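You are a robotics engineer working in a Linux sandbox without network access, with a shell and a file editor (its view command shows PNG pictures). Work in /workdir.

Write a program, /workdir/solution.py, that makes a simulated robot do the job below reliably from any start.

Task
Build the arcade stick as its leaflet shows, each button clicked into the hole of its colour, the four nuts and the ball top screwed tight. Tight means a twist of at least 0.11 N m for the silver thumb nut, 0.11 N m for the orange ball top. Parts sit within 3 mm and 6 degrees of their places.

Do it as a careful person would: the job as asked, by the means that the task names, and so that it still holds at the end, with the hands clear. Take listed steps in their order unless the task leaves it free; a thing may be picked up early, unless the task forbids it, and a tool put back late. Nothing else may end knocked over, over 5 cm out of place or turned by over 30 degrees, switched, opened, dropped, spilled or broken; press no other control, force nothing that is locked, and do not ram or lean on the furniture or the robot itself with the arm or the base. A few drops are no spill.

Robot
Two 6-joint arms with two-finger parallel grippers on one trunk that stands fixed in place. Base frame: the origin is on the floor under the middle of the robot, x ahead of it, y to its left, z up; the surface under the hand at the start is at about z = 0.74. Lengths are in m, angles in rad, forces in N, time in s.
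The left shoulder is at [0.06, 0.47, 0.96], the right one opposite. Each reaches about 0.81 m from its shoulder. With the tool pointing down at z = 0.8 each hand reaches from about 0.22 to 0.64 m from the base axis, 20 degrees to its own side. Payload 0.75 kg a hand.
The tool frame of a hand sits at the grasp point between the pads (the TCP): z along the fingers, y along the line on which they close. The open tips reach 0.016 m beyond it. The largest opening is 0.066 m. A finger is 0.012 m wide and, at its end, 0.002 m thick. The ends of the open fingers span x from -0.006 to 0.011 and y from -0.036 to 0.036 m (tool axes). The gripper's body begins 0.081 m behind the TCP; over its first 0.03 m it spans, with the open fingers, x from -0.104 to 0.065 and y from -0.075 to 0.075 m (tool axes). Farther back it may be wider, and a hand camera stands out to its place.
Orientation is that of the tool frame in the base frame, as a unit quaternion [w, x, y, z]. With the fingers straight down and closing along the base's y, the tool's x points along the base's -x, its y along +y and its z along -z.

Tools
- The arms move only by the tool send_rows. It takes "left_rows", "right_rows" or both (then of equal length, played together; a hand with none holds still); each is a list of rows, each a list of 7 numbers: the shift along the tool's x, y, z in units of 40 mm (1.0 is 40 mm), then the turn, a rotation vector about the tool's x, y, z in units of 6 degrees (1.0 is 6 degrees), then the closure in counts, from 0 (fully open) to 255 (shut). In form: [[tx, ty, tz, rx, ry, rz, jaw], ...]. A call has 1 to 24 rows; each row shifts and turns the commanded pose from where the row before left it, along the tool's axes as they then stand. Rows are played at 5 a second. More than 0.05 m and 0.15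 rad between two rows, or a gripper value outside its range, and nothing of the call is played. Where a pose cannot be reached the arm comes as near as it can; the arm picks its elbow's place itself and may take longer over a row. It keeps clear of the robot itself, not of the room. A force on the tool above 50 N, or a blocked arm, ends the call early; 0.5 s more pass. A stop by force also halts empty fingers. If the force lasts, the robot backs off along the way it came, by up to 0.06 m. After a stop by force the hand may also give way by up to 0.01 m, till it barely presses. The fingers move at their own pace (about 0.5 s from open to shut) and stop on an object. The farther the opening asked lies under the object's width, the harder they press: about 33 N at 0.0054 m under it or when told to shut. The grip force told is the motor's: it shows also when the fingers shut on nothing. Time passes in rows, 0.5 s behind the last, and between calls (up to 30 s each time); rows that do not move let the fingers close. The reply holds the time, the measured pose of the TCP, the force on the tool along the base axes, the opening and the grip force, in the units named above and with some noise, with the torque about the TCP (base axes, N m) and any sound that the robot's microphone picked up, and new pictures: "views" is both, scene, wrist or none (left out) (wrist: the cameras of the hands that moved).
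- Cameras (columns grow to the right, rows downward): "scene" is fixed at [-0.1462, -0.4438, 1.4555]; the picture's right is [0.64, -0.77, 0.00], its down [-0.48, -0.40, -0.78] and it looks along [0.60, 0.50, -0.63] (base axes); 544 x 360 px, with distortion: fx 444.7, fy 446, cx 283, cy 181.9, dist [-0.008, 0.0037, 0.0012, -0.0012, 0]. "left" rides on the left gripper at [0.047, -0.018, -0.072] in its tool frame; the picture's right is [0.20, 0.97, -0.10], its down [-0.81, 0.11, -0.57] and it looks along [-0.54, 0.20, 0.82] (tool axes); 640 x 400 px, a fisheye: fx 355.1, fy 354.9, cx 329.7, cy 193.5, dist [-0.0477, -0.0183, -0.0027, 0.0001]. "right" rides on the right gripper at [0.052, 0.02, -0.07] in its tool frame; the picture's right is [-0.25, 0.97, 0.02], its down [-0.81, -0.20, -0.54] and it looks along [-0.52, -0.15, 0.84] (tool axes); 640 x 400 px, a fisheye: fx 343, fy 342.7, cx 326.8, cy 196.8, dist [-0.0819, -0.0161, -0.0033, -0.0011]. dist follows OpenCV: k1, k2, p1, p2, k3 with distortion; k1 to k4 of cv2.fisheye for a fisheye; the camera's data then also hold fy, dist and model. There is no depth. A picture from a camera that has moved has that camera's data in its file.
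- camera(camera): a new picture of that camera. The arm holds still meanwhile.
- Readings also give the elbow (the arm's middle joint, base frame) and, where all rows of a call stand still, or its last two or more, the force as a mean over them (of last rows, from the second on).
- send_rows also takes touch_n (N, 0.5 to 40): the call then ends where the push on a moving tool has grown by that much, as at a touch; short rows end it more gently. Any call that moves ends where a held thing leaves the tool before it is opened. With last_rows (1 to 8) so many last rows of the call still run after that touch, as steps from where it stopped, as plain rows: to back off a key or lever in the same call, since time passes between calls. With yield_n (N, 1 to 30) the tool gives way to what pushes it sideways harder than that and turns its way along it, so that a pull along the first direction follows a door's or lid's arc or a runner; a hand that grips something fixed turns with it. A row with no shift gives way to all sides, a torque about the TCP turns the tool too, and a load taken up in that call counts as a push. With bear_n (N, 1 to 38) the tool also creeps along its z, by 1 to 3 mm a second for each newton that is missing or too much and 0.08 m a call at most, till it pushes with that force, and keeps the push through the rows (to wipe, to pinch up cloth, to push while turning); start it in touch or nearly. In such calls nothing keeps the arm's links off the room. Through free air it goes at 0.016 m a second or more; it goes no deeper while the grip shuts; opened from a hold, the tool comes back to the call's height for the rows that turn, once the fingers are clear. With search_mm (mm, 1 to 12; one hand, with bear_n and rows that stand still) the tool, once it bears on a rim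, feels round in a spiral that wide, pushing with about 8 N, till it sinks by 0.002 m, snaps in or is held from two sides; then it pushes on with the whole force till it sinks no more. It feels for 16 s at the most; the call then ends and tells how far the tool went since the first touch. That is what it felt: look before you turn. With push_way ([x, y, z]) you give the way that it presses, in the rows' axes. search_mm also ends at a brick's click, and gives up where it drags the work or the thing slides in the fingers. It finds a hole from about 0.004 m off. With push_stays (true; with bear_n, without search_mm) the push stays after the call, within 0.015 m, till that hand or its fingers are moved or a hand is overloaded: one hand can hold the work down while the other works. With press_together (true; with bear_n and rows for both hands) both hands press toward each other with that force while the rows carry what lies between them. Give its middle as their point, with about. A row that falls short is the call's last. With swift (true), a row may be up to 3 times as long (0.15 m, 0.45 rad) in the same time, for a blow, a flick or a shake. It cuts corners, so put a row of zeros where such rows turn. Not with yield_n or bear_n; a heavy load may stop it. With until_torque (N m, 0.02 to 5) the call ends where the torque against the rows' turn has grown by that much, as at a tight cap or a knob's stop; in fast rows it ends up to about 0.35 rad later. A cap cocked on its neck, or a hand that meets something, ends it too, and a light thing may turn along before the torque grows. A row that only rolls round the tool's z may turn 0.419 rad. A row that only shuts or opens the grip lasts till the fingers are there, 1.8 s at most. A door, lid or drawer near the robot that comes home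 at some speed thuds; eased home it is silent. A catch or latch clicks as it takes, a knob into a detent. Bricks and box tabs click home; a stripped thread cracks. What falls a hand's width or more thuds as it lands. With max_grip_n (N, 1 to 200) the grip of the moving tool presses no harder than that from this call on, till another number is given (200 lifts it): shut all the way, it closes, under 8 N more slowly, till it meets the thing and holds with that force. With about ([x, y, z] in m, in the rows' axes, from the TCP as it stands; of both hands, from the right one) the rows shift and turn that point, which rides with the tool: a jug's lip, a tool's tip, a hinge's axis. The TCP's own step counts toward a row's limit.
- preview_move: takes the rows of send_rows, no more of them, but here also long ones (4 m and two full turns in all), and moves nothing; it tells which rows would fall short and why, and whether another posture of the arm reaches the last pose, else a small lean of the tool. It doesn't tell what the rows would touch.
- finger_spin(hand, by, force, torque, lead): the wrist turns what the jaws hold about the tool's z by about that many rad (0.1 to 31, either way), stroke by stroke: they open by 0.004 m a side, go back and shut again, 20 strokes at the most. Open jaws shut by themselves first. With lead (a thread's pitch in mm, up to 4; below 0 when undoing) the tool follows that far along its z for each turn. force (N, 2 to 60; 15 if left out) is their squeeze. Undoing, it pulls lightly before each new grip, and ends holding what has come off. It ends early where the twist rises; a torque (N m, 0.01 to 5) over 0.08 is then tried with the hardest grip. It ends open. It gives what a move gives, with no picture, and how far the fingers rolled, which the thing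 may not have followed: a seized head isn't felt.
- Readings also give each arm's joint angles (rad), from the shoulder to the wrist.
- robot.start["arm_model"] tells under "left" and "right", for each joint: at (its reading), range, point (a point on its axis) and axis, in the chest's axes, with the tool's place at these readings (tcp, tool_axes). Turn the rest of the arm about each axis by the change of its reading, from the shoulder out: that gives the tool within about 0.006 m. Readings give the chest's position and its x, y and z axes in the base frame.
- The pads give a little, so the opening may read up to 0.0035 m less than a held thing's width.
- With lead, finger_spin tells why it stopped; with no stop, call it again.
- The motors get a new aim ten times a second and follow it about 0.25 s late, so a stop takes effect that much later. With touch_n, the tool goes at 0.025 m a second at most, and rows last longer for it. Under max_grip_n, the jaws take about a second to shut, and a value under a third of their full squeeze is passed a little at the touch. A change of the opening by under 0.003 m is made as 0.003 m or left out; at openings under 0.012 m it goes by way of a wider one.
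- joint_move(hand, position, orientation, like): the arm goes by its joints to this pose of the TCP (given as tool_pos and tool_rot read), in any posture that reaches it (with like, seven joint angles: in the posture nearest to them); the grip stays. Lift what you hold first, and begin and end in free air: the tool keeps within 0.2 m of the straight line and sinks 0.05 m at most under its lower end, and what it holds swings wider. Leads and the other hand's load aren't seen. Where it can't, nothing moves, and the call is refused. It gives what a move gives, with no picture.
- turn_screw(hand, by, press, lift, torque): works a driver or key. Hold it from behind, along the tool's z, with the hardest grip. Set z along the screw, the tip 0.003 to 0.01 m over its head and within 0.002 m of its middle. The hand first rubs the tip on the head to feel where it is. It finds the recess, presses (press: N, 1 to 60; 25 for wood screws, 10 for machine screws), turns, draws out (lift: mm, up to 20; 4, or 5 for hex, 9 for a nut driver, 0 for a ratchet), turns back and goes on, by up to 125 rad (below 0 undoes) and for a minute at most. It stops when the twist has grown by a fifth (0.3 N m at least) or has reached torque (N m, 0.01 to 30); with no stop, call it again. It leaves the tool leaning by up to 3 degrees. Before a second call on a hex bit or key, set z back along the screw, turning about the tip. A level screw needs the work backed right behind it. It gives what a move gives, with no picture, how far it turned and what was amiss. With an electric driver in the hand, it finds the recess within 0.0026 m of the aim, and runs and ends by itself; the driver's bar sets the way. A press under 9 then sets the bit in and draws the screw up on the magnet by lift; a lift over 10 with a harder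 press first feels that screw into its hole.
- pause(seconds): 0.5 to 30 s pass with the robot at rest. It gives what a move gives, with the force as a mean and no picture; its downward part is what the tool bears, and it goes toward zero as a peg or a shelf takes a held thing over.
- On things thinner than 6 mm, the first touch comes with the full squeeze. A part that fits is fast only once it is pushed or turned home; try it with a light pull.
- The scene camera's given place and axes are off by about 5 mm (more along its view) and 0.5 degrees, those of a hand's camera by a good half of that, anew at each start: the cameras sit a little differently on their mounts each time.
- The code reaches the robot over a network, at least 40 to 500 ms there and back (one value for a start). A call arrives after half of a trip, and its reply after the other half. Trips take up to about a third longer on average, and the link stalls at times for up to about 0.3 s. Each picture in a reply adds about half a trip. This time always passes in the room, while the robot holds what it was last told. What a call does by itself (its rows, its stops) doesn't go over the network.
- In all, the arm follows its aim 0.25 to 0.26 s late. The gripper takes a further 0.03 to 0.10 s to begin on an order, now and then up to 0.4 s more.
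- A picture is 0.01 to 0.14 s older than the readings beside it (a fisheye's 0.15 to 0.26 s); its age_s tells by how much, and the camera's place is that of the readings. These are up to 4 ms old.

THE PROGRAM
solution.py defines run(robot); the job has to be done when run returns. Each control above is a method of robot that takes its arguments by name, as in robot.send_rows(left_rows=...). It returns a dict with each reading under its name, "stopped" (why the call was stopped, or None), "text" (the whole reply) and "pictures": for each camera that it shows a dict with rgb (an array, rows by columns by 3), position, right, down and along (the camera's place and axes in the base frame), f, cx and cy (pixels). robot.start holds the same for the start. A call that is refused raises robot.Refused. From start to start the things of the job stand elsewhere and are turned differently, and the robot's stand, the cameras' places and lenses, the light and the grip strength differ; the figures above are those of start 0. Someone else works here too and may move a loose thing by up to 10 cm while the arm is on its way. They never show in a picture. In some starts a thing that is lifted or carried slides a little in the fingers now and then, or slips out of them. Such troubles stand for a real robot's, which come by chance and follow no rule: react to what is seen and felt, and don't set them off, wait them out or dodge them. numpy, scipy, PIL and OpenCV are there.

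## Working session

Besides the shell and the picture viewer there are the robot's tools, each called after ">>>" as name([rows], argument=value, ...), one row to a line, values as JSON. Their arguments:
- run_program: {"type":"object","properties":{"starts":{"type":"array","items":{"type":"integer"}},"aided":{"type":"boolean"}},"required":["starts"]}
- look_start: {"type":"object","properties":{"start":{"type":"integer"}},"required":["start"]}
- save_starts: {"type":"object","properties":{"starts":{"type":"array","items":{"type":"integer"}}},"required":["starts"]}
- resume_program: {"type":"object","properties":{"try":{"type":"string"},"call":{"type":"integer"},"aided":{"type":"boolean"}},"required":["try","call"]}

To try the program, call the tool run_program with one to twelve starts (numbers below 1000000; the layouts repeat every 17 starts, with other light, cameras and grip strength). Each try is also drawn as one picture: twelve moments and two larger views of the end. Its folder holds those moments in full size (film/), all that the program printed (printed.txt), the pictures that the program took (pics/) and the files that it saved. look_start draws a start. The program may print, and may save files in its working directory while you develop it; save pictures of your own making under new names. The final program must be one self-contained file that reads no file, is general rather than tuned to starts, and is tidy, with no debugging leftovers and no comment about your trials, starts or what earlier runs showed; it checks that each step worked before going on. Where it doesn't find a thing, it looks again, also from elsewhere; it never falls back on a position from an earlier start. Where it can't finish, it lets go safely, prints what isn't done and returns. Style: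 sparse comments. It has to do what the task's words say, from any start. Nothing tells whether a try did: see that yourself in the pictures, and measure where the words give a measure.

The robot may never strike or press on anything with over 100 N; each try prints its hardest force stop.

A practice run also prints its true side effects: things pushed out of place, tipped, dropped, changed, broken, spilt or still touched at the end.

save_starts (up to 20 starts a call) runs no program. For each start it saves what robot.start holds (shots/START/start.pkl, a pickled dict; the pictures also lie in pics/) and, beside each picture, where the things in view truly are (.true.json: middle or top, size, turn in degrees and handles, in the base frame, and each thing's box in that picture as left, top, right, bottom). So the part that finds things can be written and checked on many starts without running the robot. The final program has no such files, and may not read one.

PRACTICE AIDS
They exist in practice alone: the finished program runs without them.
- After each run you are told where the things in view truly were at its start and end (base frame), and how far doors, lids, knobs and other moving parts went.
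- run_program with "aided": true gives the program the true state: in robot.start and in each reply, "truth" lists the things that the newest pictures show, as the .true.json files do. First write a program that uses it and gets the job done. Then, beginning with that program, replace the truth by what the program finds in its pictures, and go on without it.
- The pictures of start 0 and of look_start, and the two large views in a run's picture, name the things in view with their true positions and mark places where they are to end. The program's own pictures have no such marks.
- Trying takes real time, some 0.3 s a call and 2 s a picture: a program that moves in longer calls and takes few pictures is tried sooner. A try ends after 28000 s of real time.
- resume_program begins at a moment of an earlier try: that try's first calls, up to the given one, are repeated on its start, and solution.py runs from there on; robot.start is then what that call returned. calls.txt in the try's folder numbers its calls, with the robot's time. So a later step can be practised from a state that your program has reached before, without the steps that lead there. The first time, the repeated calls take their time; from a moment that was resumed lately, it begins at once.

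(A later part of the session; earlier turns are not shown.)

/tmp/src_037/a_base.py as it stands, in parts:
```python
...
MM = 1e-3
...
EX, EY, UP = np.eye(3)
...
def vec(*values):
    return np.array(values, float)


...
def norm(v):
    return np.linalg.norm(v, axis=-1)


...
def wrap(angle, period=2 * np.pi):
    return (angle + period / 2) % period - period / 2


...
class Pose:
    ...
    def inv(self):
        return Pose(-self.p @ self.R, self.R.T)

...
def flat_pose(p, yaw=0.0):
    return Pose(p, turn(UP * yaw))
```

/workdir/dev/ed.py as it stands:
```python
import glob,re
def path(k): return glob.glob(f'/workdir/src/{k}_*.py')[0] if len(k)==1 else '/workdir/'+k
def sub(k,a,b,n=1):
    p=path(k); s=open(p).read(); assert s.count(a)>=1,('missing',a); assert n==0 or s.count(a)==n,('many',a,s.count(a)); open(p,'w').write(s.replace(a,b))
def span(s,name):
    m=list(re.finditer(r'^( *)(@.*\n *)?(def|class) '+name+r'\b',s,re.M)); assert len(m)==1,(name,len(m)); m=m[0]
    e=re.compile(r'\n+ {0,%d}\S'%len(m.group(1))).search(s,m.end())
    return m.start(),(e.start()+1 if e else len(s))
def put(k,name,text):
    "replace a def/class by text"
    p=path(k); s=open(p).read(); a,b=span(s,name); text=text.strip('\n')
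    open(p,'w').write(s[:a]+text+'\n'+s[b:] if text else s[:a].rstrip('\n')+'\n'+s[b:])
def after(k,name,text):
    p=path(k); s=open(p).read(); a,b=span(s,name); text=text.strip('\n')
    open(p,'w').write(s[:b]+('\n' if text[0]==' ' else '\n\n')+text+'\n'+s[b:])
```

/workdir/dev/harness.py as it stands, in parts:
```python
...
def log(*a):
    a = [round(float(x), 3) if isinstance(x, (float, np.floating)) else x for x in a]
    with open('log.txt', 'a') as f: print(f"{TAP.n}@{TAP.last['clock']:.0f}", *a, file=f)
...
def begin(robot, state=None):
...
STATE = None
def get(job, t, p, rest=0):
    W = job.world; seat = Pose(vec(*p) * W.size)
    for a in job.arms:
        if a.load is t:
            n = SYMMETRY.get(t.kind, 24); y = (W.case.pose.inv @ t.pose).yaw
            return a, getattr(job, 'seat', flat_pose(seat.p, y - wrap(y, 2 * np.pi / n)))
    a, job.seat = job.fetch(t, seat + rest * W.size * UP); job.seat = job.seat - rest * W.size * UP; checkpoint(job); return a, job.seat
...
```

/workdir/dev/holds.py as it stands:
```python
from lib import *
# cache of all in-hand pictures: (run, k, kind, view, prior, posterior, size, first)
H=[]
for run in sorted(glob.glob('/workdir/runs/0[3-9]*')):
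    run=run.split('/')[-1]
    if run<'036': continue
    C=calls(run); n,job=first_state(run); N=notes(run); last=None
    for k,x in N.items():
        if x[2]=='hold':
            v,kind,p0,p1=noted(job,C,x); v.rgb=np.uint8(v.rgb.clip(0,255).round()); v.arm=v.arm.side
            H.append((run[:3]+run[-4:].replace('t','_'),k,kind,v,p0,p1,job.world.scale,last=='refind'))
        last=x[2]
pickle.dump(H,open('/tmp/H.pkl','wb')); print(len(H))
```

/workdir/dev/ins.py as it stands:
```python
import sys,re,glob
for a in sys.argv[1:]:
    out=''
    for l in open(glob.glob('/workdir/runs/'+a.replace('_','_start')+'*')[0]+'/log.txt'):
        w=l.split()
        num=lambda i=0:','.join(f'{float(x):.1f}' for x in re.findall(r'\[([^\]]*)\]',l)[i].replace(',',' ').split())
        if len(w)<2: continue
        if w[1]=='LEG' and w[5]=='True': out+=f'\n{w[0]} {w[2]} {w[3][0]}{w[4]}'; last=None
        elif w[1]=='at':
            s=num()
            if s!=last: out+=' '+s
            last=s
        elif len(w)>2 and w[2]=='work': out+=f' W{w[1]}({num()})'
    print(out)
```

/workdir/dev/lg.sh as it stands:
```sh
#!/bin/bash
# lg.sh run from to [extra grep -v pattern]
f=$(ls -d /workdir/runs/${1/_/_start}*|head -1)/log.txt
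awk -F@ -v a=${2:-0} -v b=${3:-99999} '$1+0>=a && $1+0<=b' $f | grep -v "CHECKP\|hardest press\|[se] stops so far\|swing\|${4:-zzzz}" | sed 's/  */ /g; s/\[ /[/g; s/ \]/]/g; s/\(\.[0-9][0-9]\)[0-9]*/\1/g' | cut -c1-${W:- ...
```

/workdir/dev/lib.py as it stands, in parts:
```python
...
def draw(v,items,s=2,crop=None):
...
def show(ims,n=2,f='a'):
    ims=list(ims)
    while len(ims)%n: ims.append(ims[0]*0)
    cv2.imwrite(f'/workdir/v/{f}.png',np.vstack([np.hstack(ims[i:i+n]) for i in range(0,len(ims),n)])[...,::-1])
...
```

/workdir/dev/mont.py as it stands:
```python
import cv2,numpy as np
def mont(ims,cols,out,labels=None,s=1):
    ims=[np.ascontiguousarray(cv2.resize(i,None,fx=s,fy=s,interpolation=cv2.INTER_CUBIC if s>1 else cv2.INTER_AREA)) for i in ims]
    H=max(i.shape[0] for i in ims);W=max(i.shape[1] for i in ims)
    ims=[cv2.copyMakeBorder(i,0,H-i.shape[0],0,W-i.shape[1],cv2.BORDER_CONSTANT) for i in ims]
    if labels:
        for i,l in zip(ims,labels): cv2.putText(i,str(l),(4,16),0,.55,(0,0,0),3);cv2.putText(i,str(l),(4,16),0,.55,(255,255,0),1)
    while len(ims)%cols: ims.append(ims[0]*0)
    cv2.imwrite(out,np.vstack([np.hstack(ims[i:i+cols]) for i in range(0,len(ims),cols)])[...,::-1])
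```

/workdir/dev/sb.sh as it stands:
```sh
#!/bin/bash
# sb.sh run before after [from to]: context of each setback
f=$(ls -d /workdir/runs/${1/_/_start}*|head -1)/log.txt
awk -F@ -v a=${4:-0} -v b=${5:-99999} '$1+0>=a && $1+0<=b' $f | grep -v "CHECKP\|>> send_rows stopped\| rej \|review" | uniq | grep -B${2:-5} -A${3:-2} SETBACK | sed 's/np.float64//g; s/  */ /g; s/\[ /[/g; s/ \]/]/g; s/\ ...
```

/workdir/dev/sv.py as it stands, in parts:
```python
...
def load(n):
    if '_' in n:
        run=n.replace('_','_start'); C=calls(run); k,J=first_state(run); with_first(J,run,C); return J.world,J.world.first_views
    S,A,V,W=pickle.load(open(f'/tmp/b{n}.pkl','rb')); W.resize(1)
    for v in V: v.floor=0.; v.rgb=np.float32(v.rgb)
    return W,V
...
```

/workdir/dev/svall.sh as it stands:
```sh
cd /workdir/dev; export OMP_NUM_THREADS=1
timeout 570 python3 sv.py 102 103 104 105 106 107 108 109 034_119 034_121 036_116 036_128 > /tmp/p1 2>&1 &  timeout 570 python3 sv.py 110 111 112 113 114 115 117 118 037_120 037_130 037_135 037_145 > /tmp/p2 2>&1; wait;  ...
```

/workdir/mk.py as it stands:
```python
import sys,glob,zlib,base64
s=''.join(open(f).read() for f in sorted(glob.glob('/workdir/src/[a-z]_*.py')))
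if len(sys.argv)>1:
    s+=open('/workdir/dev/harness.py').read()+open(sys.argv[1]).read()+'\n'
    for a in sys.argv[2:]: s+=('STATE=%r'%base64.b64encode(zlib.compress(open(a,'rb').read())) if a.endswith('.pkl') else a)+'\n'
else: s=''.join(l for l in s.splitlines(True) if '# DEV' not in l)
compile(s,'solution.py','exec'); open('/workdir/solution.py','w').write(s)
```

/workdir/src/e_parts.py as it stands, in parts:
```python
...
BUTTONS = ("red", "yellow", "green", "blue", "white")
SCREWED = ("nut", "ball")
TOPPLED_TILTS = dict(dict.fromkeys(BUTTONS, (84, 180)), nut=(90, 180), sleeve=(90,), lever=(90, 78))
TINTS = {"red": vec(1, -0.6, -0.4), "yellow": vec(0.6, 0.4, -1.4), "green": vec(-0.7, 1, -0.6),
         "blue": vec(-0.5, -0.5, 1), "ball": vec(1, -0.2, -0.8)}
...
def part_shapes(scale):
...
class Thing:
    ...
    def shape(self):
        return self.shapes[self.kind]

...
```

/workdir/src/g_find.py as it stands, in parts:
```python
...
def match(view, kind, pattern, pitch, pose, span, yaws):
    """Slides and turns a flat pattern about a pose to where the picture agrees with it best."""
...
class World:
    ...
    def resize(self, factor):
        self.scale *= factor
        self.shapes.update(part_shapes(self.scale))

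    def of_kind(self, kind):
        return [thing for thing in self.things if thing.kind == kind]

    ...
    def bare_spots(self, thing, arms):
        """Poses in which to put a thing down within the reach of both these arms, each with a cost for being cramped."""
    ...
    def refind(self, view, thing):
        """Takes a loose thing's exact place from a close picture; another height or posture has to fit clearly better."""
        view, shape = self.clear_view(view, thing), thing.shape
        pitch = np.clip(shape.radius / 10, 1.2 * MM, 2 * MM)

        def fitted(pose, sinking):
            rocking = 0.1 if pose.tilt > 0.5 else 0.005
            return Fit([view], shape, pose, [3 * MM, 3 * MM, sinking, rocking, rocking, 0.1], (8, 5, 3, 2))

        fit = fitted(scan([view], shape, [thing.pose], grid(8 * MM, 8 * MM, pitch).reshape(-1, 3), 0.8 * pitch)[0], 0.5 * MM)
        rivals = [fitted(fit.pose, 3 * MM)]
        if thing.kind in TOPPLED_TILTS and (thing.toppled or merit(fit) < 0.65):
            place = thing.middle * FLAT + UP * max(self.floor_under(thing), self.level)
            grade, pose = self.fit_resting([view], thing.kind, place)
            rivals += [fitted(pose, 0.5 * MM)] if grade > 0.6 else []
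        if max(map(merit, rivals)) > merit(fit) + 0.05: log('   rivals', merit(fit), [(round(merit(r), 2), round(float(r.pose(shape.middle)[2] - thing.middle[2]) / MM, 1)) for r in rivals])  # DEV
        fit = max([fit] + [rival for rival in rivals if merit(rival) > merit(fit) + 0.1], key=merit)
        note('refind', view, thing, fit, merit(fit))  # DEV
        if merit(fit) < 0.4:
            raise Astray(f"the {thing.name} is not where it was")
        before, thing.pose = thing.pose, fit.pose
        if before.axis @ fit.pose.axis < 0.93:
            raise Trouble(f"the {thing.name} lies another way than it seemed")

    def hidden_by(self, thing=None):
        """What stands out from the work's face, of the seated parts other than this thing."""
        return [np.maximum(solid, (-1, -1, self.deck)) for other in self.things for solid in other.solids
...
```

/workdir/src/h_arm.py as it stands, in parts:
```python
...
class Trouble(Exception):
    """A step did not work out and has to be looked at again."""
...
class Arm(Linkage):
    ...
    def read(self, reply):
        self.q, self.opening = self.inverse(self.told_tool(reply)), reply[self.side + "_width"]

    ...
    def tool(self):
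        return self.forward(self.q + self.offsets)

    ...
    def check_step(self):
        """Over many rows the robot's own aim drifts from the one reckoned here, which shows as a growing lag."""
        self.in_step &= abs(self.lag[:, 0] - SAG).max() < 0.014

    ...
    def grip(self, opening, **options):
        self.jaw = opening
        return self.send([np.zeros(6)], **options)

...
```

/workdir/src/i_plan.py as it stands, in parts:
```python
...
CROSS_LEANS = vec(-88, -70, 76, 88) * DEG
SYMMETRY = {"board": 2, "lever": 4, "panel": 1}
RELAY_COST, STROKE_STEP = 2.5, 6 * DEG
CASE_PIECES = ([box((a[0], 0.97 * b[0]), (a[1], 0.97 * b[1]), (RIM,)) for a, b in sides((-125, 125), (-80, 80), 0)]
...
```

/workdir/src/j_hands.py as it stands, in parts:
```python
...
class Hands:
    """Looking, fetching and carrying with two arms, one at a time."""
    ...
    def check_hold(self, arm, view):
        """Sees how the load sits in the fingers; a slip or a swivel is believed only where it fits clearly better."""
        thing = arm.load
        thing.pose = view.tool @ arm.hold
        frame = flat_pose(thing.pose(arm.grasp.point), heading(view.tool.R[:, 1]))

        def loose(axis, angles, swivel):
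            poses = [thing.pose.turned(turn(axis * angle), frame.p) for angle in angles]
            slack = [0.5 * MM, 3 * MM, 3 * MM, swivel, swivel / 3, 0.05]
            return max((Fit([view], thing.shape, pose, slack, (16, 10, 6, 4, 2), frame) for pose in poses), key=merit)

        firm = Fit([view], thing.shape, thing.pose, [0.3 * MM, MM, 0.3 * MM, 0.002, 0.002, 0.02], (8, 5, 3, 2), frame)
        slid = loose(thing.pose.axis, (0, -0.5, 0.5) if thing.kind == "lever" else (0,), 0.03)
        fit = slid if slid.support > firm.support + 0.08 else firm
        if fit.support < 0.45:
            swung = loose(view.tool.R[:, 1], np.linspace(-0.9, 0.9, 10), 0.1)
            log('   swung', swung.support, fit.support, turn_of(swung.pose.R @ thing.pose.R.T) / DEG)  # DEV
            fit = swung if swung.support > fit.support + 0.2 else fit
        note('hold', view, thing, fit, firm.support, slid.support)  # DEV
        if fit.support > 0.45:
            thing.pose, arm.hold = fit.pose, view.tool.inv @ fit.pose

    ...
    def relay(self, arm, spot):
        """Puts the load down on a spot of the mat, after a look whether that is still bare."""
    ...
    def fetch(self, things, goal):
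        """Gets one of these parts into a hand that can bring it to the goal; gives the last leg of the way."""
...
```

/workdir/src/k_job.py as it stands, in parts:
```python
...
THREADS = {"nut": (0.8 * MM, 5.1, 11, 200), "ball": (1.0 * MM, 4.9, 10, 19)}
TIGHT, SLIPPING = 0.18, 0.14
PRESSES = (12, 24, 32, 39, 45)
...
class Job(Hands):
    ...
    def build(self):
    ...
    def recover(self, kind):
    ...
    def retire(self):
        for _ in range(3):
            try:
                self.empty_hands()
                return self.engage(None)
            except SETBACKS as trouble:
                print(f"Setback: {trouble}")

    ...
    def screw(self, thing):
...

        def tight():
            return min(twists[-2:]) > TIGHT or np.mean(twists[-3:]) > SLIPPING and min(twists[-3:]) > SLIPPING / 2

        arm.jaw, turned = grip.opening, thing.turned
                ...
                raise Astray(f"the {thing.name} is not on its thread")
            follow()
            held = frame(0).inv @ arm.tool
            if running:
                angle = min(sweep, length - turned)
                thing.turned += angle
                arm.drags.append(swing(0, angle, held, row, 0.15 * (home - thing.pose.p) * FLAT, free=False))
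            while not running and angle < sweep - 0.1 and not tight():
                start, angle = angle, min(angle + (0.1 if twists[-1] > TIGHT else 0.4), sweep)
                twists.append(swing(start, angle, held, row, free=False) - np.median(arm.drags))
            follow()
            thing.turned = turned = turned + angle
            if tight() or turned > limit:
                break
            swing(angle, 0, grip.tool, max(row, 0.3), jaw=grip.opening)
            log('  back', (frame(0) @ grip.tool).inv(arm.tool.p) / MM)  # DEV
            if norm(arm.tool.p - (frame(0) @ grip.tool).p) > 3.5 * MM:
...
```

```bash
cd /workdir && cat > /tmp/e.py <<'E'
import sys; sys.path.insert(0,'/workdir/dev')
from ed import *
sub('g','''            raise Trouble(f"the {thing.name} lies another way than it seemed")
''','''            raise Trouble(f"the {thing.name} lies another way than it seemed")
        spin = (before.inv @ fit.pose).yaw
        thing.pose @= flat_pose(0 * UP, wrap(spin, 2 * np.pi / SYMMETRY.get(thing.kind, 360)) - spin)
''')
sub('i','''SYMMETRY = {"board": 2, "lever": 4, "panel": 1}
''','')
sub('e','''SCREWED = ("nut", "ball")
''','''SCREWED = ("nut", "ball")
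SYMMETRY = {"board": 2, "lever": 4, "panel": 1}
''')
E
python3 /tmp/e.py; cat src/a_base.py; cd dev; export OMP_NUM_THREADS=1; python3 holds.py; cat slips.py | head -20
```

```text
"""Assembles the arcade stick in the order of its leaflet, guided by the two hand cameras."""
import copy
import functools
import itertools
import time

import cv2
import numpy as np
from scipy import ndimage
from scipy.spatial.transform import Rotation

MM = 1e-3
DEG = np.pi / 180
EX, EY, UP = np.eye(3)
FLAT = EX + EY


def vec(*values):
    return np.array(values, float)


def first(items):
    return items[0]


def norm(v):
    return np.linalg.norm(v, axis=-1)


def unit(v):
    return v / (norm(v)[..., None] + 1e-12)


def turn(v):
    return cv2.Rodrigues(np.asarray(v, float))[0]


def turn_of(matrix):
    return Rotation.from_matrix(matrix).as_rotvec()


def turn_onto(a, b):
    axis = np.cross(a, b)
    return turn(unit(axis) * np.arctan2(norm(axis), a @ b))


def wrap(angle, period=2 * np.pi):
    return (angle + period / 2) % period - period / 2


def heading(v):
    return np.arctan2(v[..., 1], v[..., 0])


class Pose:
    def __init__(self, p=(0, 0, 0), R=None):
        self.p = np.array(p, float)
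        self.R = np.eye(3) if R is None else R

    def __call__(self, points):
        return np.asarray(points) @ self.R.T + self.p

    def __matmul__(self, other):
        return Pose(self(other.p), self.R @ other.R)

    def __add__(self, shift):
        return Pose(self.p + shift, self.R)

    def __sub__(self, shift):
        return Pose(self.p - shift, self.R)

    @property
    def inv(self):
        return Pose(-self.p @ self.R, self.R.T)

    @property
    def axis(self):
        return self.R[..., 2]

    @property
    def yaw(self):
        return heading(self.R[:, 0])

    @property
    def tilt(self):
        return np.arccos(np.clip(self.R[..., 2, 2], -1, 1))

    def turned(self, R, about=None):
        about = self.p if about is None else about
        return Pose(about + R @ (self.p - about), R @ self.R)

    def toward(self, other, share):
        return Pose(self.p + share * (other.p - self.p), turn(share * turn_of(other.R @ self.R.T)) @ self.R)


def flat_pose(p, yaw=0.0):
    return Pose(p, turn(UP * yaw))
830
from lib import *
H=pickle.load(open('/tmp/H.pkl','rb')); hold=None
for run,k,kind,v,p0,p1,sc,fi in H:
    if run=='039_125' or run=='037_130' and kind=='sleeve': continue
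    v.rgb=np.float32(v.rgb); sh=part_shapes(sc)[kind]
    old=p0
    if not fi and hold is not None: p0=v.tool@hold
    frame=flat_pose(p0(sh.middle),heading(v.tool.R[:,1]))
    firm = Fit([v], sh, p0, [0.3 * MM, MM, 0.3 * MM, 0.002, 0.002, 0.02], (8, 5, 3, 2), frame)
    slid = Fit([v], sh, p0, [0.5 * MM, 3 * MM, 3 * MM, 0.03, 0.01, 0.05],(16, 10, 6, 4, 2), frame)
    f=slid if slid.support>firm.support+.08 else firm
    hold=v.tool.inv@(f.pose if f.support>.45 else p0)
    d=f.pose(sh.middle)-p0(sh.middle); d1=p1(sh.middle)-old(sh.middle)
    if norm(d)>1.8*MM and (f is slid or not fi) or norm(d1)>2.5*MM and not fi: print(run,k,kind,'first' if fi else '',f'{firm.support:.2f} {slid.support:.2f} tool',(d@v.tool.R/MM).round(1),'dz',round(d[2]/MM,1),'turn',(turn_of(f.pose.R@p0.R.T)@v.tool.R/DEG).round(),'lean',round(180-v.tool.tilt/DEG),'was',(d1@v.tool.R/MM).round(1))
    v.rgb=None
```

```bash
cd /workdir/dev; export OMP_NUM_THREADS=1; cat > swv.py <<'E'
from lib import *
import lib,types
H=pickle.load(open('/tmp/H.pkl','rb')); ims=[]; n=0
for run,k,kind,v,p0,p1,sc,fi in H:
    v.rgb=np.float32(v.rgb); S=part_shapes(sc); t=Thing(kind,p0,S)
    arm=types.SimpleNamespace(load=t,hold=v.tool.inv@p0,grasp=types.SimpleNamespace(point=p0.inv(v.tool(vec(3,0,12)*MM))))
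    got=[]; lib.log=lambda *a:got.append(a); lib.note=lambda *a:None
    Hands.check_hold(None,arm,v); n+=bool(got)
    if got and got[0][1]>max(got[0][2]+.2,.45):
        print(run,k,kind,np.round(got[0][1:3],2),round(float(norm(got[0][3]))),((t.middle-p0(t.shape.middle))/MM).round(1)); ims.append(cv2.resize(draw(v,[(t.shape,t.pose)],2,(t.middle,110)),(300,300),interpolation=3))
    v.rgb=None
print(n); show(ims[:15],5)
E
python3 swv.py
```

```text
037_120 20 panel [0.79 0.11] 14 [ 0.7 -0.5 -0.4]
037_130 113 sleeve [0.49 0.28] 3 [-0.3 -1.4 -2.9]
039_125 11 lever [0.7  0.17] 36 [ 4.4 -1.9  0.2]
039_125 12 lever [0.72 0.17] 37 [ 0.3 -4.8  0.2]
039_125 14 lever [0.74 0.13] 37 [ 0.3 -4.8  0.2]
039_125 16 lever [0.74 0.13] 35 [ 0.1 -4.5  0.4]
039_125 19 lever [0.69 0.17] 32 [ 4.9 -1.9 -0.8]
039_125 20 lever [0.76 0.14] 32 [ 0.3 -5.   0.8]
039_125 22 lever [0.74 0.18] 31 [ 0.2 -4.7  1. ]
039_125 24 lever [0.69 0.18] 32 [ 0.3 -4.8  0.9]
039_125 27 lever [0.69 0.25] 32 [ 6.6 -2.9 -6.4]
039_125 28 lever [0.78 0.34] 32 [ 0.4 -6.  -8.4]
039_125 38 lever [0.46 0.14] 29 [-0.1  1.4  1.5]
040_139 98 washer [0.92 0.11] 42 [-0.3  0.2  0.8]
040_139 100 washer [0.94 0.1 ] 44 [-0.2  0.1  1.3]
34
```

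View /workdir/v/a.png

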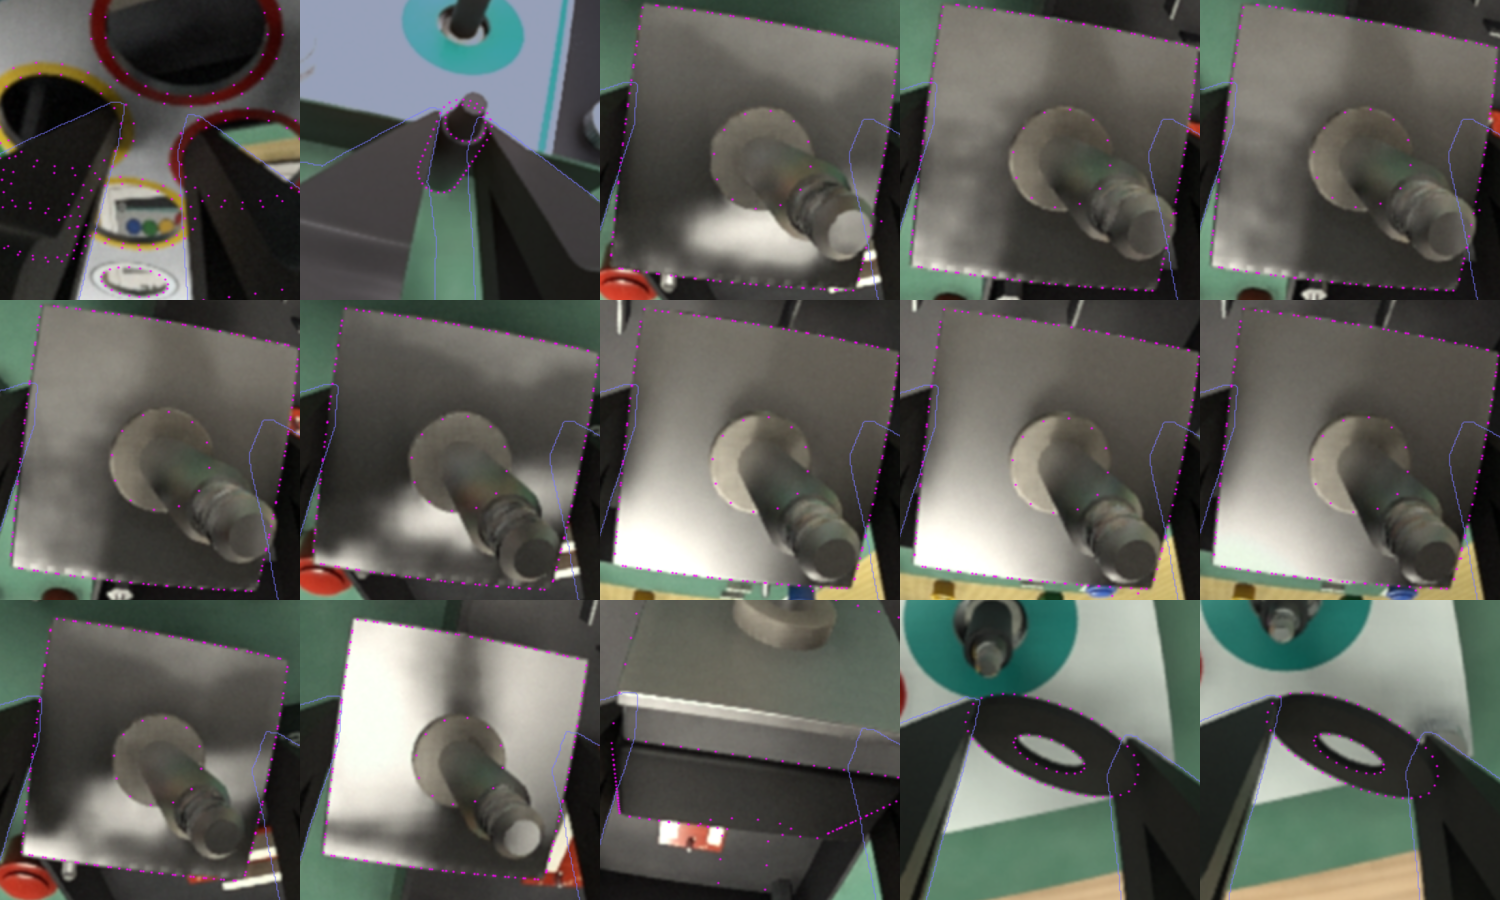

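```bash
cd /workdir && cat > /tmp/e.py <<'E'
import sys; sys.path.insert(0,'/workdir/dev')
from ed import *
sub('j','fit = swung if swung.support > fit.support + 0.2 else fit','fit = swung if swung.support > 0.6 else fit')
sub('k','''        def tight():
            return min(twists[-2:]) > TIGHT or np.mean(twists[-3:]) > SLIPPING and min(twists[-3:]) > SLIPPING / 2
''','''        def resists(twist):
            return np.mean(twists[-3:]) > twist and min(twists[-3:]) > twist / 2

        def tight():
            return min(twists[-2:]) > TIGHT or firm > FULL_SQUEEZE and resists(SLIPPING)
''')
sub('k','''                start, angle = angle, min(''','''                if firm < FULL_SQUEEZE and twists[-1] < TIGHT and resists(SLIPPING / 2):
                    firm *= 1.3
                    arm.grip(0, max_grip_n=firm)
                start, angle = angle, min(''')
sub('k','TIGHT, SLIPPING = 0.18, 0.14','TIGHT, SLIPPING, FULL_SQUEEZE = 0.18, 0.14, 30')
E
python3 /tmp/e.py; cat dev/tw.py; python3 - <<'E'
import subprocess,re,numpy as np,glob
# would the firmer grip come too early in the logged runs?
for f in sorted(glob.glob('/workdir/runs/0[34]*/log.txt')):
    if f<'/workdir/runs/039': continue
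    L=open(f).read().split('LEG ball')
    if len(L)<2: continue
    S=[re.match(r'\S+\s+swing (\S+) (\S+) \[.*?\] (\S+) (\S+)',l) for l in L[-1].split('\n')]; S=np.array([[float(x) for x in m.groups()] for m in S if m])
    run=S[:,0]<30.4; t=S[~run,3]-np.median(S[run,3]); t=np.r_[0,0,0,t]
    print(f[14:26],len(t)-3,[i-2 for i in range(3,len(t)-1) if t[i]<.18 and t[i-2:i+1].mean()>.07 and t[i-2:i+1].min()>.035],t[-5:].round(2),S[-1,2])
E
cat > dev/x41.py <<'E'
def run(robot):
    import traceback
    job=begin(robot,STATE); W=job.world
    try:
        for arm in job.arms: arm.check_step()
        step=job.stages[-2][0]; t=W.of_kind('washer')[0]
        leg=job.fetch([t],W.case.pose@Pose(step.place*W.size)+step.release*W.size)
        spot=min(W.bare_spots(t,[leg.arm]),key=lambda s:s[1])[0]
        job.relay(leg.arm,Pose(spot.p,leg.start.R)); log('FLAT',spot.p)
        job.astray=True; job.recover('washer')
        job.build()
    except Trouble as e: log('GIVING UP',e)
    except Exception: log('CRASH',traceback.format_exc()); return
    job.retire(); log('END',[s.kind for st in job.stages for s in st if not s.done],round(time.time()-T0))
E
python3 mk.py dev/x41.py runs/040_start139/state765.pkl
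```

```text
import sys,re,glob,numpy as np
for a in sys.argv[1:]:
  for f in sorted(glob.glob('/workdir/runs/'+a.replace('_','_start')+'*/log.txt')):
    seq=[];kind=''
    def fl():
        if seq:
            run=[m for t,e,g,m in seq if g<14]; d=np.median(run) if run else 0
            print(f[14:-8],kind,head,f'end {seq[-1][0]+seq[-1][1]:.1f} drag {d:.2f} n{len(seq)-len(run)} |',' '.join(f"{m-d:.2f}{'*'*(g<14)}"[1 if m>=d else 0:] for t,e,g,m in seq[-9:]))
        seq.clear()
    for l in open(f):
        w=l.split()
        if len(w)<2: continue
        if w[1]=='LEG': fl(); kind=w[2]
        if w[1]=='STROKES': fl(); head=f'{w[2][0]}{float(w[3]):.0f}/{float(w[4]):.1f}'
        if w[1]=='swing':
            m=re.search(r'\] ([\d.]+) ([-\d.]+) \[',l); seq.append((float(w[2]),float(w[3]),float(m[1]),float(m[2])))
    fl()
039_start123 3 [] [0.   0.   0.11 0.3  0.4 ] 17.3
039_start126 16 [] [-0.03 -0.06  0.1   0.07  0.34] 18.4
039_start149 19 [] [-0.01  0.04  0.    0.19  0.27] 18.6
040_start127 18 [] [-0.02  0.02  0.16  0.26  0.44] 19.3
040_start129 7 [] [-0.02  0.04  0.04  0.24  0.24] 17.0
040_start131 20 [19] [0.01 0.07 0.16 0.16 0.14] 17.1
040_start134 22 [] [0.05 0.04 0.07 0.25 0.25] 17.9
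040_start142 4 [] [0.   0.03 0.17 0.56 0.5 ] 19.4
```

>>> resume_program(try="040_start139", call=765)

```text
start 139: the program ran to its end; ended at 1839 s after 138 calls; force stops 0; side effects: none; picture: runs/041_start139/film.png
truly, at the start (base frame, m): encoder board middle [0.552, -0.181, 0.75], turned -135.0 degrees; lever unit middle [0.642, 0.069, 0.776], turned 112.0 degrees; control panel middle [0.521, 0.374, 0.752], turned 173.0 degrees; shaft sleeve middle [0.293, -0.042, 0.745], turned -6.0 degrees; dust washer middle [0.379, 0.121, 0.746], turned -109.0 degrees; silver thumb nut middle [0.319, 0.142, 0.738], turned -96.0 degrees; silver thumb nut middle [0.332, 0.306, 0.737], turned -150.0 degrees; silver thumb nut middle [0.462, 0.282, 0.744], turned -35.0 degrees; silver thumb nut middle [0.413, 0.142, 0.744], turned 166.0 degrees; red arcade button middle [0.5, -0.297, 0.743], turned 167.0 degrees; red arcade button middle [0.332, -0.032, 0.751], turned -50.0 degrees; yellow arcade button middle [0.396, -0.034, 0.751], turned 180.0 degrees; yellow arcade button middle [0.469, -0.142, 0.751], turned -156.0 degrees; green arcade button middle [0.301, -0.151, 0.751], turned 11.0 degrees; green arcade button middle [0.325, -0.262, 0.743], turned 74.0 degrees; blue arcade button middle [0.355, -0.239, 0.744], turned 176.0 degrees
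truly, at the end (base frame, m): control panel middle [0.513, 0.13, 0.781], turned -99.0 degrees; shaft sleeve middle [0.523, 0.197, 0.793], turned 18.0 degrees; dust washer middle [0.524, 0.196, 0.783], turned -118.0 degrees; silver thumb nut middle [0.47, 0.241, 0.789], turned -140.0 degrees; silver thumb nut middle [0.589, 0.222, 0.789], turned -166.0 degrees; silver thumb nut middle [0.557, 0.02, 0.789], turned -93.0 degrees; silver thumb nut middle [0.437, 0.039, 0.789], turned 12.0 degrees; red arcade button middle [0.49, 0.153, 0.777], turned -58.0 degrees; red arcade button middle [0.525, 0.147, 0.777], turned -69.0 degrees; yellow arcade button middle [0.531, 0.112, 0.777], turned -179.0 degrees; yellow arcade button middle [0.496, 0.118, 0.777], turned -38.0 degrees; green arcade button middle [0.526, 0.079, 0.777], turned 28.0 degrees; green arcade button middle [0.491, 0.085, 0.777], turned -107.0 degrees; blue arcade button middle [0.482, 0.052, 0.777], turned -42.0 degrees; blue arcade button middle [0.517, 0.047, 0.777], turned 97.0 degrees; small start button middle [0.563, 0.09, 0.777], turned -153.0 degrees
```

```bash
cd /workdir; W=130 dev/lg.sh 041_139 765 1040 ' rej \|review\|back' | head -60; python3 dev/tw.py 041
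```

```text
765@1556 LEG washer left 0 True [380.33 122.27 745.] [523.85 197.57 789.52] 1.49
769@1563 #94 refind washer 0.65/1.00 [0.33 -0.02 0.55] [-0. -0. 1.2] 0.65
772@1569 gripped washer 31.3 33.54 [1.1 -0.18 0.04]
773@1570 rose [0.88 -0.28 21.65]
775@1571 #95 hold washer 0.80/0.81 [0.2 0.59 0.] [-0. 0. 0.2] 0.79 0.79
777@1574 #96 hold washer 0.77/0.81 [0.01 0.03 0.08] [0. 0. 0.1] 0.77 0.77
777@1574 bare 1.0 1.0
781@1582 FLAT [0.4 0.24 0.74]
827@1671 fallen? washer []
827@1671 looked around [('washer', [397.0, 241.0, 737.0], 0)] 20
827@1671 LEG washer left 0 True [396.7 241.15 737.35] [524.74 197.16 789.56] 0.92
829@1678 #97 refind washer 0.75/1.00 [-0.08 0.24 0.49] [0. -0.1 1.] 0.75
833@1685 gripped washer 31.6 33.54 [-0.16 -2.97 -0.64]
834@1686 rose [0.52 -1.19 19.45]
836@1688 #98 hold washer 0.84/0.81 [1.17 -0.49 0.08] [-0. 0. 0.2] 0.84 0.84
838@1692 #99 hold washer 0.79/0.81 [-0.02 0.01 0.02] [0. 0. -0.1] 0.79 0.79
838@1692 #100 work panel 0.69/0.27 [-0.02 0.02 -0.04] [-0. 0. -0.]
839@1694 at [-0.38 0.44 18.07]
841@1697 at [-0.29 0.63 5.3]
842@1699 at [1.3 -0.51 0.9]
843@1704 at [-3.56 0.81 -7.28]
844@1706 at [-0.66 -0.32 -20.59]
844@1706 at [-0.66 -0.32 -20.59]
847@1710 #101 work panel 0.90/0.23 [0.1 0.09 0.08] [-0. -0. 0.]
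847@1710 #102 inspect washer 0.98/0.61 [-0.36 -0.44 -0.93] [-0.1 -0.1 0.]
847@1710 LEG ball left 0 True [385.44 72.65 737.64] [524.84 197.31 814.66] 0.26
849@1714 #103 refind ball 0.91/1.00 [-0.19 0.89 0.7] [-0. -0. 1.5] 0.91
852@1720 gripped ball 30.4 31.87 [-0.04 0.1 1.16]
853@1721 rose [-0.39 0.45 18.23]
855@1723 #104 hold ball 0.93/0.73 [-0.82 0.08 0.39] [0. -0. -0.2] 0.92 0.95
857@1727 #105 hold ball 0.90/0.73 [0.16 0. -0.34] [-0. 0. -0.1] 0.9 0.89
857@1727 #106 work panel 0.82/0.19 [-0.05 -0.04 0.19] [0. -0. -0.]
860@1732 at [-3.14 0.96 0.88]
861@1734 at [1.32 0.25 0.42]
862@1739 at [1.94 -0.74 0.3]
865@1743 at [0.28 0.73 3.62]
866@1744 at [0.86 -0.9 0.18]
867@1750 at [-0.67 0.68 -4.17]
868@1751 at [-0.24 0.67 -4.11]
868@1751 at [-0.24 0.67 -4.11]
869@1753 STROKES left 0.0 5.65
901@1832 #107 work panel 0.96/0.10 [-0.98 -0.09 -0.46] [0.1 0. 0.2]
903@1839 END [] 2509
041_start139 ball l0/5.7 end 32.1 drag 0.10 n4 | -0.01* -0.01* .02* -0.02* .05* -0.01 .10 .26 .39
```

```bash
cd /workdir && for r in 040_129 040_131 040_134; do echo $r; dev/sb.sh $r 3 3; done; dev/sb.sh 040_139 3 2 0 300
```

```text
040_129
362@831 LEG nut left -24 True [263.25 220.73 745.24] [377.48 217.88 796.66] 2.51
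364@837 #35 refind nut 0.82/1.00 [0.72 0.06 0.03] [-0.1 -0.2 3.6] 0.81
369@846 gripped nut 0.0 18.33 [-0.31 0.64 0.85]
369@846 SETBACK the fingers missed the nut
415@944 fallen? nut []
415@944 looked around [('nut', [328, 223, 745.0], 1)] 20
415@944 LEG nut left 0 True [328.08 223.09 745.49] [377.72 217.84 796.39] 0.77
040_131
60@124 LEG board left 16 True [325.87 -99.72 736.46] [482.7 107.48 746.13] 1.41
64@136 #4 refind board 0.86/1.00 [-1.44 -0.55 2.81] [-0.4 0. -0.6] 0.86
70@145 gripped board 33.5 29.00 [1.38 0.86 3.01]
70@145 SETBACK the fingers missed the board
117@233 fallen? board []
117@233 looked around [('board', [327, -101, 739.0], 0)] 20
117@233 LEG board left 16 True [326.77 -100.71 738.59] [482.47 107.6 746.51] 3.45
--
542@1096 pressed 24 [1.45 -0.64 0.66] [-1.9, 0.7, 25.0] 0
543@1098 LEG yellow left 8 True [406.07 -7.82 738.12] [501.93 124.17 775.91] 0.82
545@1102 #49 refind yellow 0.05/1.00 [9.7 7.54 0.03] [0. -0. 3.3] 0.05
545@1102 SETBACK the yellow button is not where it was
591@1190 fallen? yellow []
591@1190 looked around [('yellow', [377, -59, 739.0], 1), ('yellow', [444, -35, 739.0], 1)] 20
591@1190 LEG yellow left 16 True [377.33 -58.57 738.72] [502.36 124.32 775.39] 1.09
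040_134
411@801 #31 work panel 0.90/0.47 [-0.41 0.38 -0.07] [0. -0. -0.2]
411@801 LEG nut left 0 True [407.55 99.23 744.43] [467.17 124.35 795.2] 0.4
414@810 #32 refind nut 0.00/0.00 [-8.4 -7.2 0.] [0. 0. 0.] 0.0
414@810 SETBACK the nut is not where it was
460@889 fallen? nut []
460@889 looked around [('nut', [415, 152, 744.0], 1)] 20
460@889 LEG nut left 0 True [415.39 151.76 744.15] [467.08 124.27 795.11] 0.35
244@499 LEG nut left 8 True [319.34 142.36 729.9] [591.05 221.5 786.55] 0.80
246@504 rivals 0.28 [(0.26, 10.1), (0.55, 5.0)]
246@504 #25 refind nut 0.55/1.00 [0.61 1.35 4.98] [83.6 -60.4 -92.9] 0.54
246@504 SETBACK the nut lies another way than it seemed
247@506 LEG nut left 8 True [332.8 306.9 729.66] [591.05 221.5 786.55] 0.97
249@512 #26 refind nut 0.68/1.00 [0.09 0.17 0.05] [-0. -0.2 2.] 0.68
```

```bash
cd /workdir && for r in 039_126 039_149; do python3 dev/ins.py $r | grep "ball"; done; for r in 040_127 040_129 040_131 040_134 040_139 040_142; do python3 dev/ins.py $r | sed 's/ W#[0-9]*([^)]*)/ W/g' | awk -v r=$r 'NF>10{print r,$0}' | grep -v "washer\|sleeve"; done; grep -h "hold ball" runs/039_start126/log.txt runs/039_start149/log.txt | sed 's/  */ /g'
```

```text
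750@1421 ball r46 W#90(-0.3,-0.6,-0.7) -2.2,-0.7,0.5 -0.5,0.5,0.5 1.1,-0.1,0.4 -0.5,-0.6,1.5 0.5,-0.4,0.2 0.4,3.6,0.6 W#92(0.2,-0.1,0.2) -0.4,0.2,2.8 -0.6,1.5,0.4 -0.8,2.0,0.3 -1.1,-0.3,1.7 0.1,1.1,0.2 2.5,1.6,0.2 W#94(-0.2,0.2,-0.2) -1.1,0.6,0.2 -0.7,0.5,0.2 3.8,1.1,0.4 -0.2,1.5,4.6 -0.3,0.5,0.1 2.7,0.2,4.5
805@1528 ball r46 W#98(0.2,-0.4,0.6) 0.2,0.1,4.4 -0.6,-0.2,-0.0 1.2,1.1,-0.1 -1.2,-2.3,-0.8 -0.1,0.2,-0.3 1.3,-0.2,-3.5 1.1,1.0,-3.0 W#99(-1.5,0.3,0.1)
888@1777 ball r40 W#88(-0.1,0.1,0.8) -1.2,-0.6,1.6 0.6,-0.3,-0.9 1.2,0.9,-0.9 -1.6,-0.4,3.0 0.2,0.1,-0.8 3.9,0.4,-0.9 1.5,-1.1,-0.9 -0.8,2.0,-0.0 W#90(0.2,-0.1,-0.3) -0.7,0.1,3.5 1.0,-0.2,-0.6 -1.2,-1.8,-4.0 -0.5,-0.2,-4.3 W#91(-1.1,2.0,-0.5)
040_127 564@1183 blue r8 W -0.8,1.7,4.5 -0.5,-1.0,-0.8 1.7,2.5,3.3 -0.5,-0.2,5.3 0.8,0.2,0.1 -0.6,-0.5,-2.6 0.6,0.3,-5.1 -2.2,-1.4,-11.6
040_129 666@1490 blue r16 W 0.2,-1.8,2.0 1.2,-0.6,-1.6 -0.1,0.9,-2.4 1.4,1.5,-2.6 -0.8,-0.1,-2.1 -0.1,0.5,3.6 -0.4,0.1,-2.5 -0.4,0.2,-9.8
040_139 712@1454 white l16 W 1.9,-2.5,4.3 0.8,-1.3,4.1 -0.1,2.6,3.8 -0.1,-0.2,5.4 0.6,0.9,-1.2 0.6,-0.0,-5.7 0.9,0.3,-7.2
040_142 553@1236 blue r8 W -0.1,-0.3,1.2 0.6,0.2,-0.7 0.7,1.4,1.9 0.8,0.9,5.7 0.3,0.5,-0.8 -0.7,-1.2,-6.6 -0.9,-0.8,-6.9
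040_142 581@1288 white r32 W 1.4,0.7,2.8 -0.3,-0.0,0.8 -4.0,-1.3,0.3 -0.9,-0.2,0.1 0.5,-0.6,-0.5 -1.6,-2.6,-5.2 -2.1,-1.5,-13.0
761@1442 #88 hold ball 0.89/0.72 [-0.13 -0.75 -0.38] [ 0. -0. 0.1] 0.894 0.905
763@1447 #89 hold ball 0.82/0.72 [ 0.29 0.44 -0.13] [ 0. -0. 0.1] 0.815 0.83
776@1471 #91 hold ball 0.84/0.70 [ 0.18 0.31 -0.09] [-0. 0. -0.] 0.838 0.836
789@1494 #93 hold ball 0.84/0.70 [ 0.06 0.13 -0.04] [-0. -0. 0.1] 0.838 0.818
814@1540 #96 hold ball 0.89/0.72 [-0.09 -0.75 -0.44] [ 0. -0. 0.2] 0.89 0.896
816@1545 #97 hold ball 0.84/0.72 [ 0.11 0.06 -0.02] [-0. -0. -0.1] 0.843 0.808
900@1801 #86 hold ball 0.94/0.72 [ 0.28 -1.32 -0.92] [-0. 0. -0.] 0.937 0.937
902@1806 #87 hold ball 0.79/0.72 [ 0.23 0.23 -0.14] [-0. -0. -0.1] 0.79 0.771
917@1839 #89 hold ball 0.77/0.72 [ 0.48 0.54 -0.04] [-0. -0. 0.3] 0.772 0.758
```

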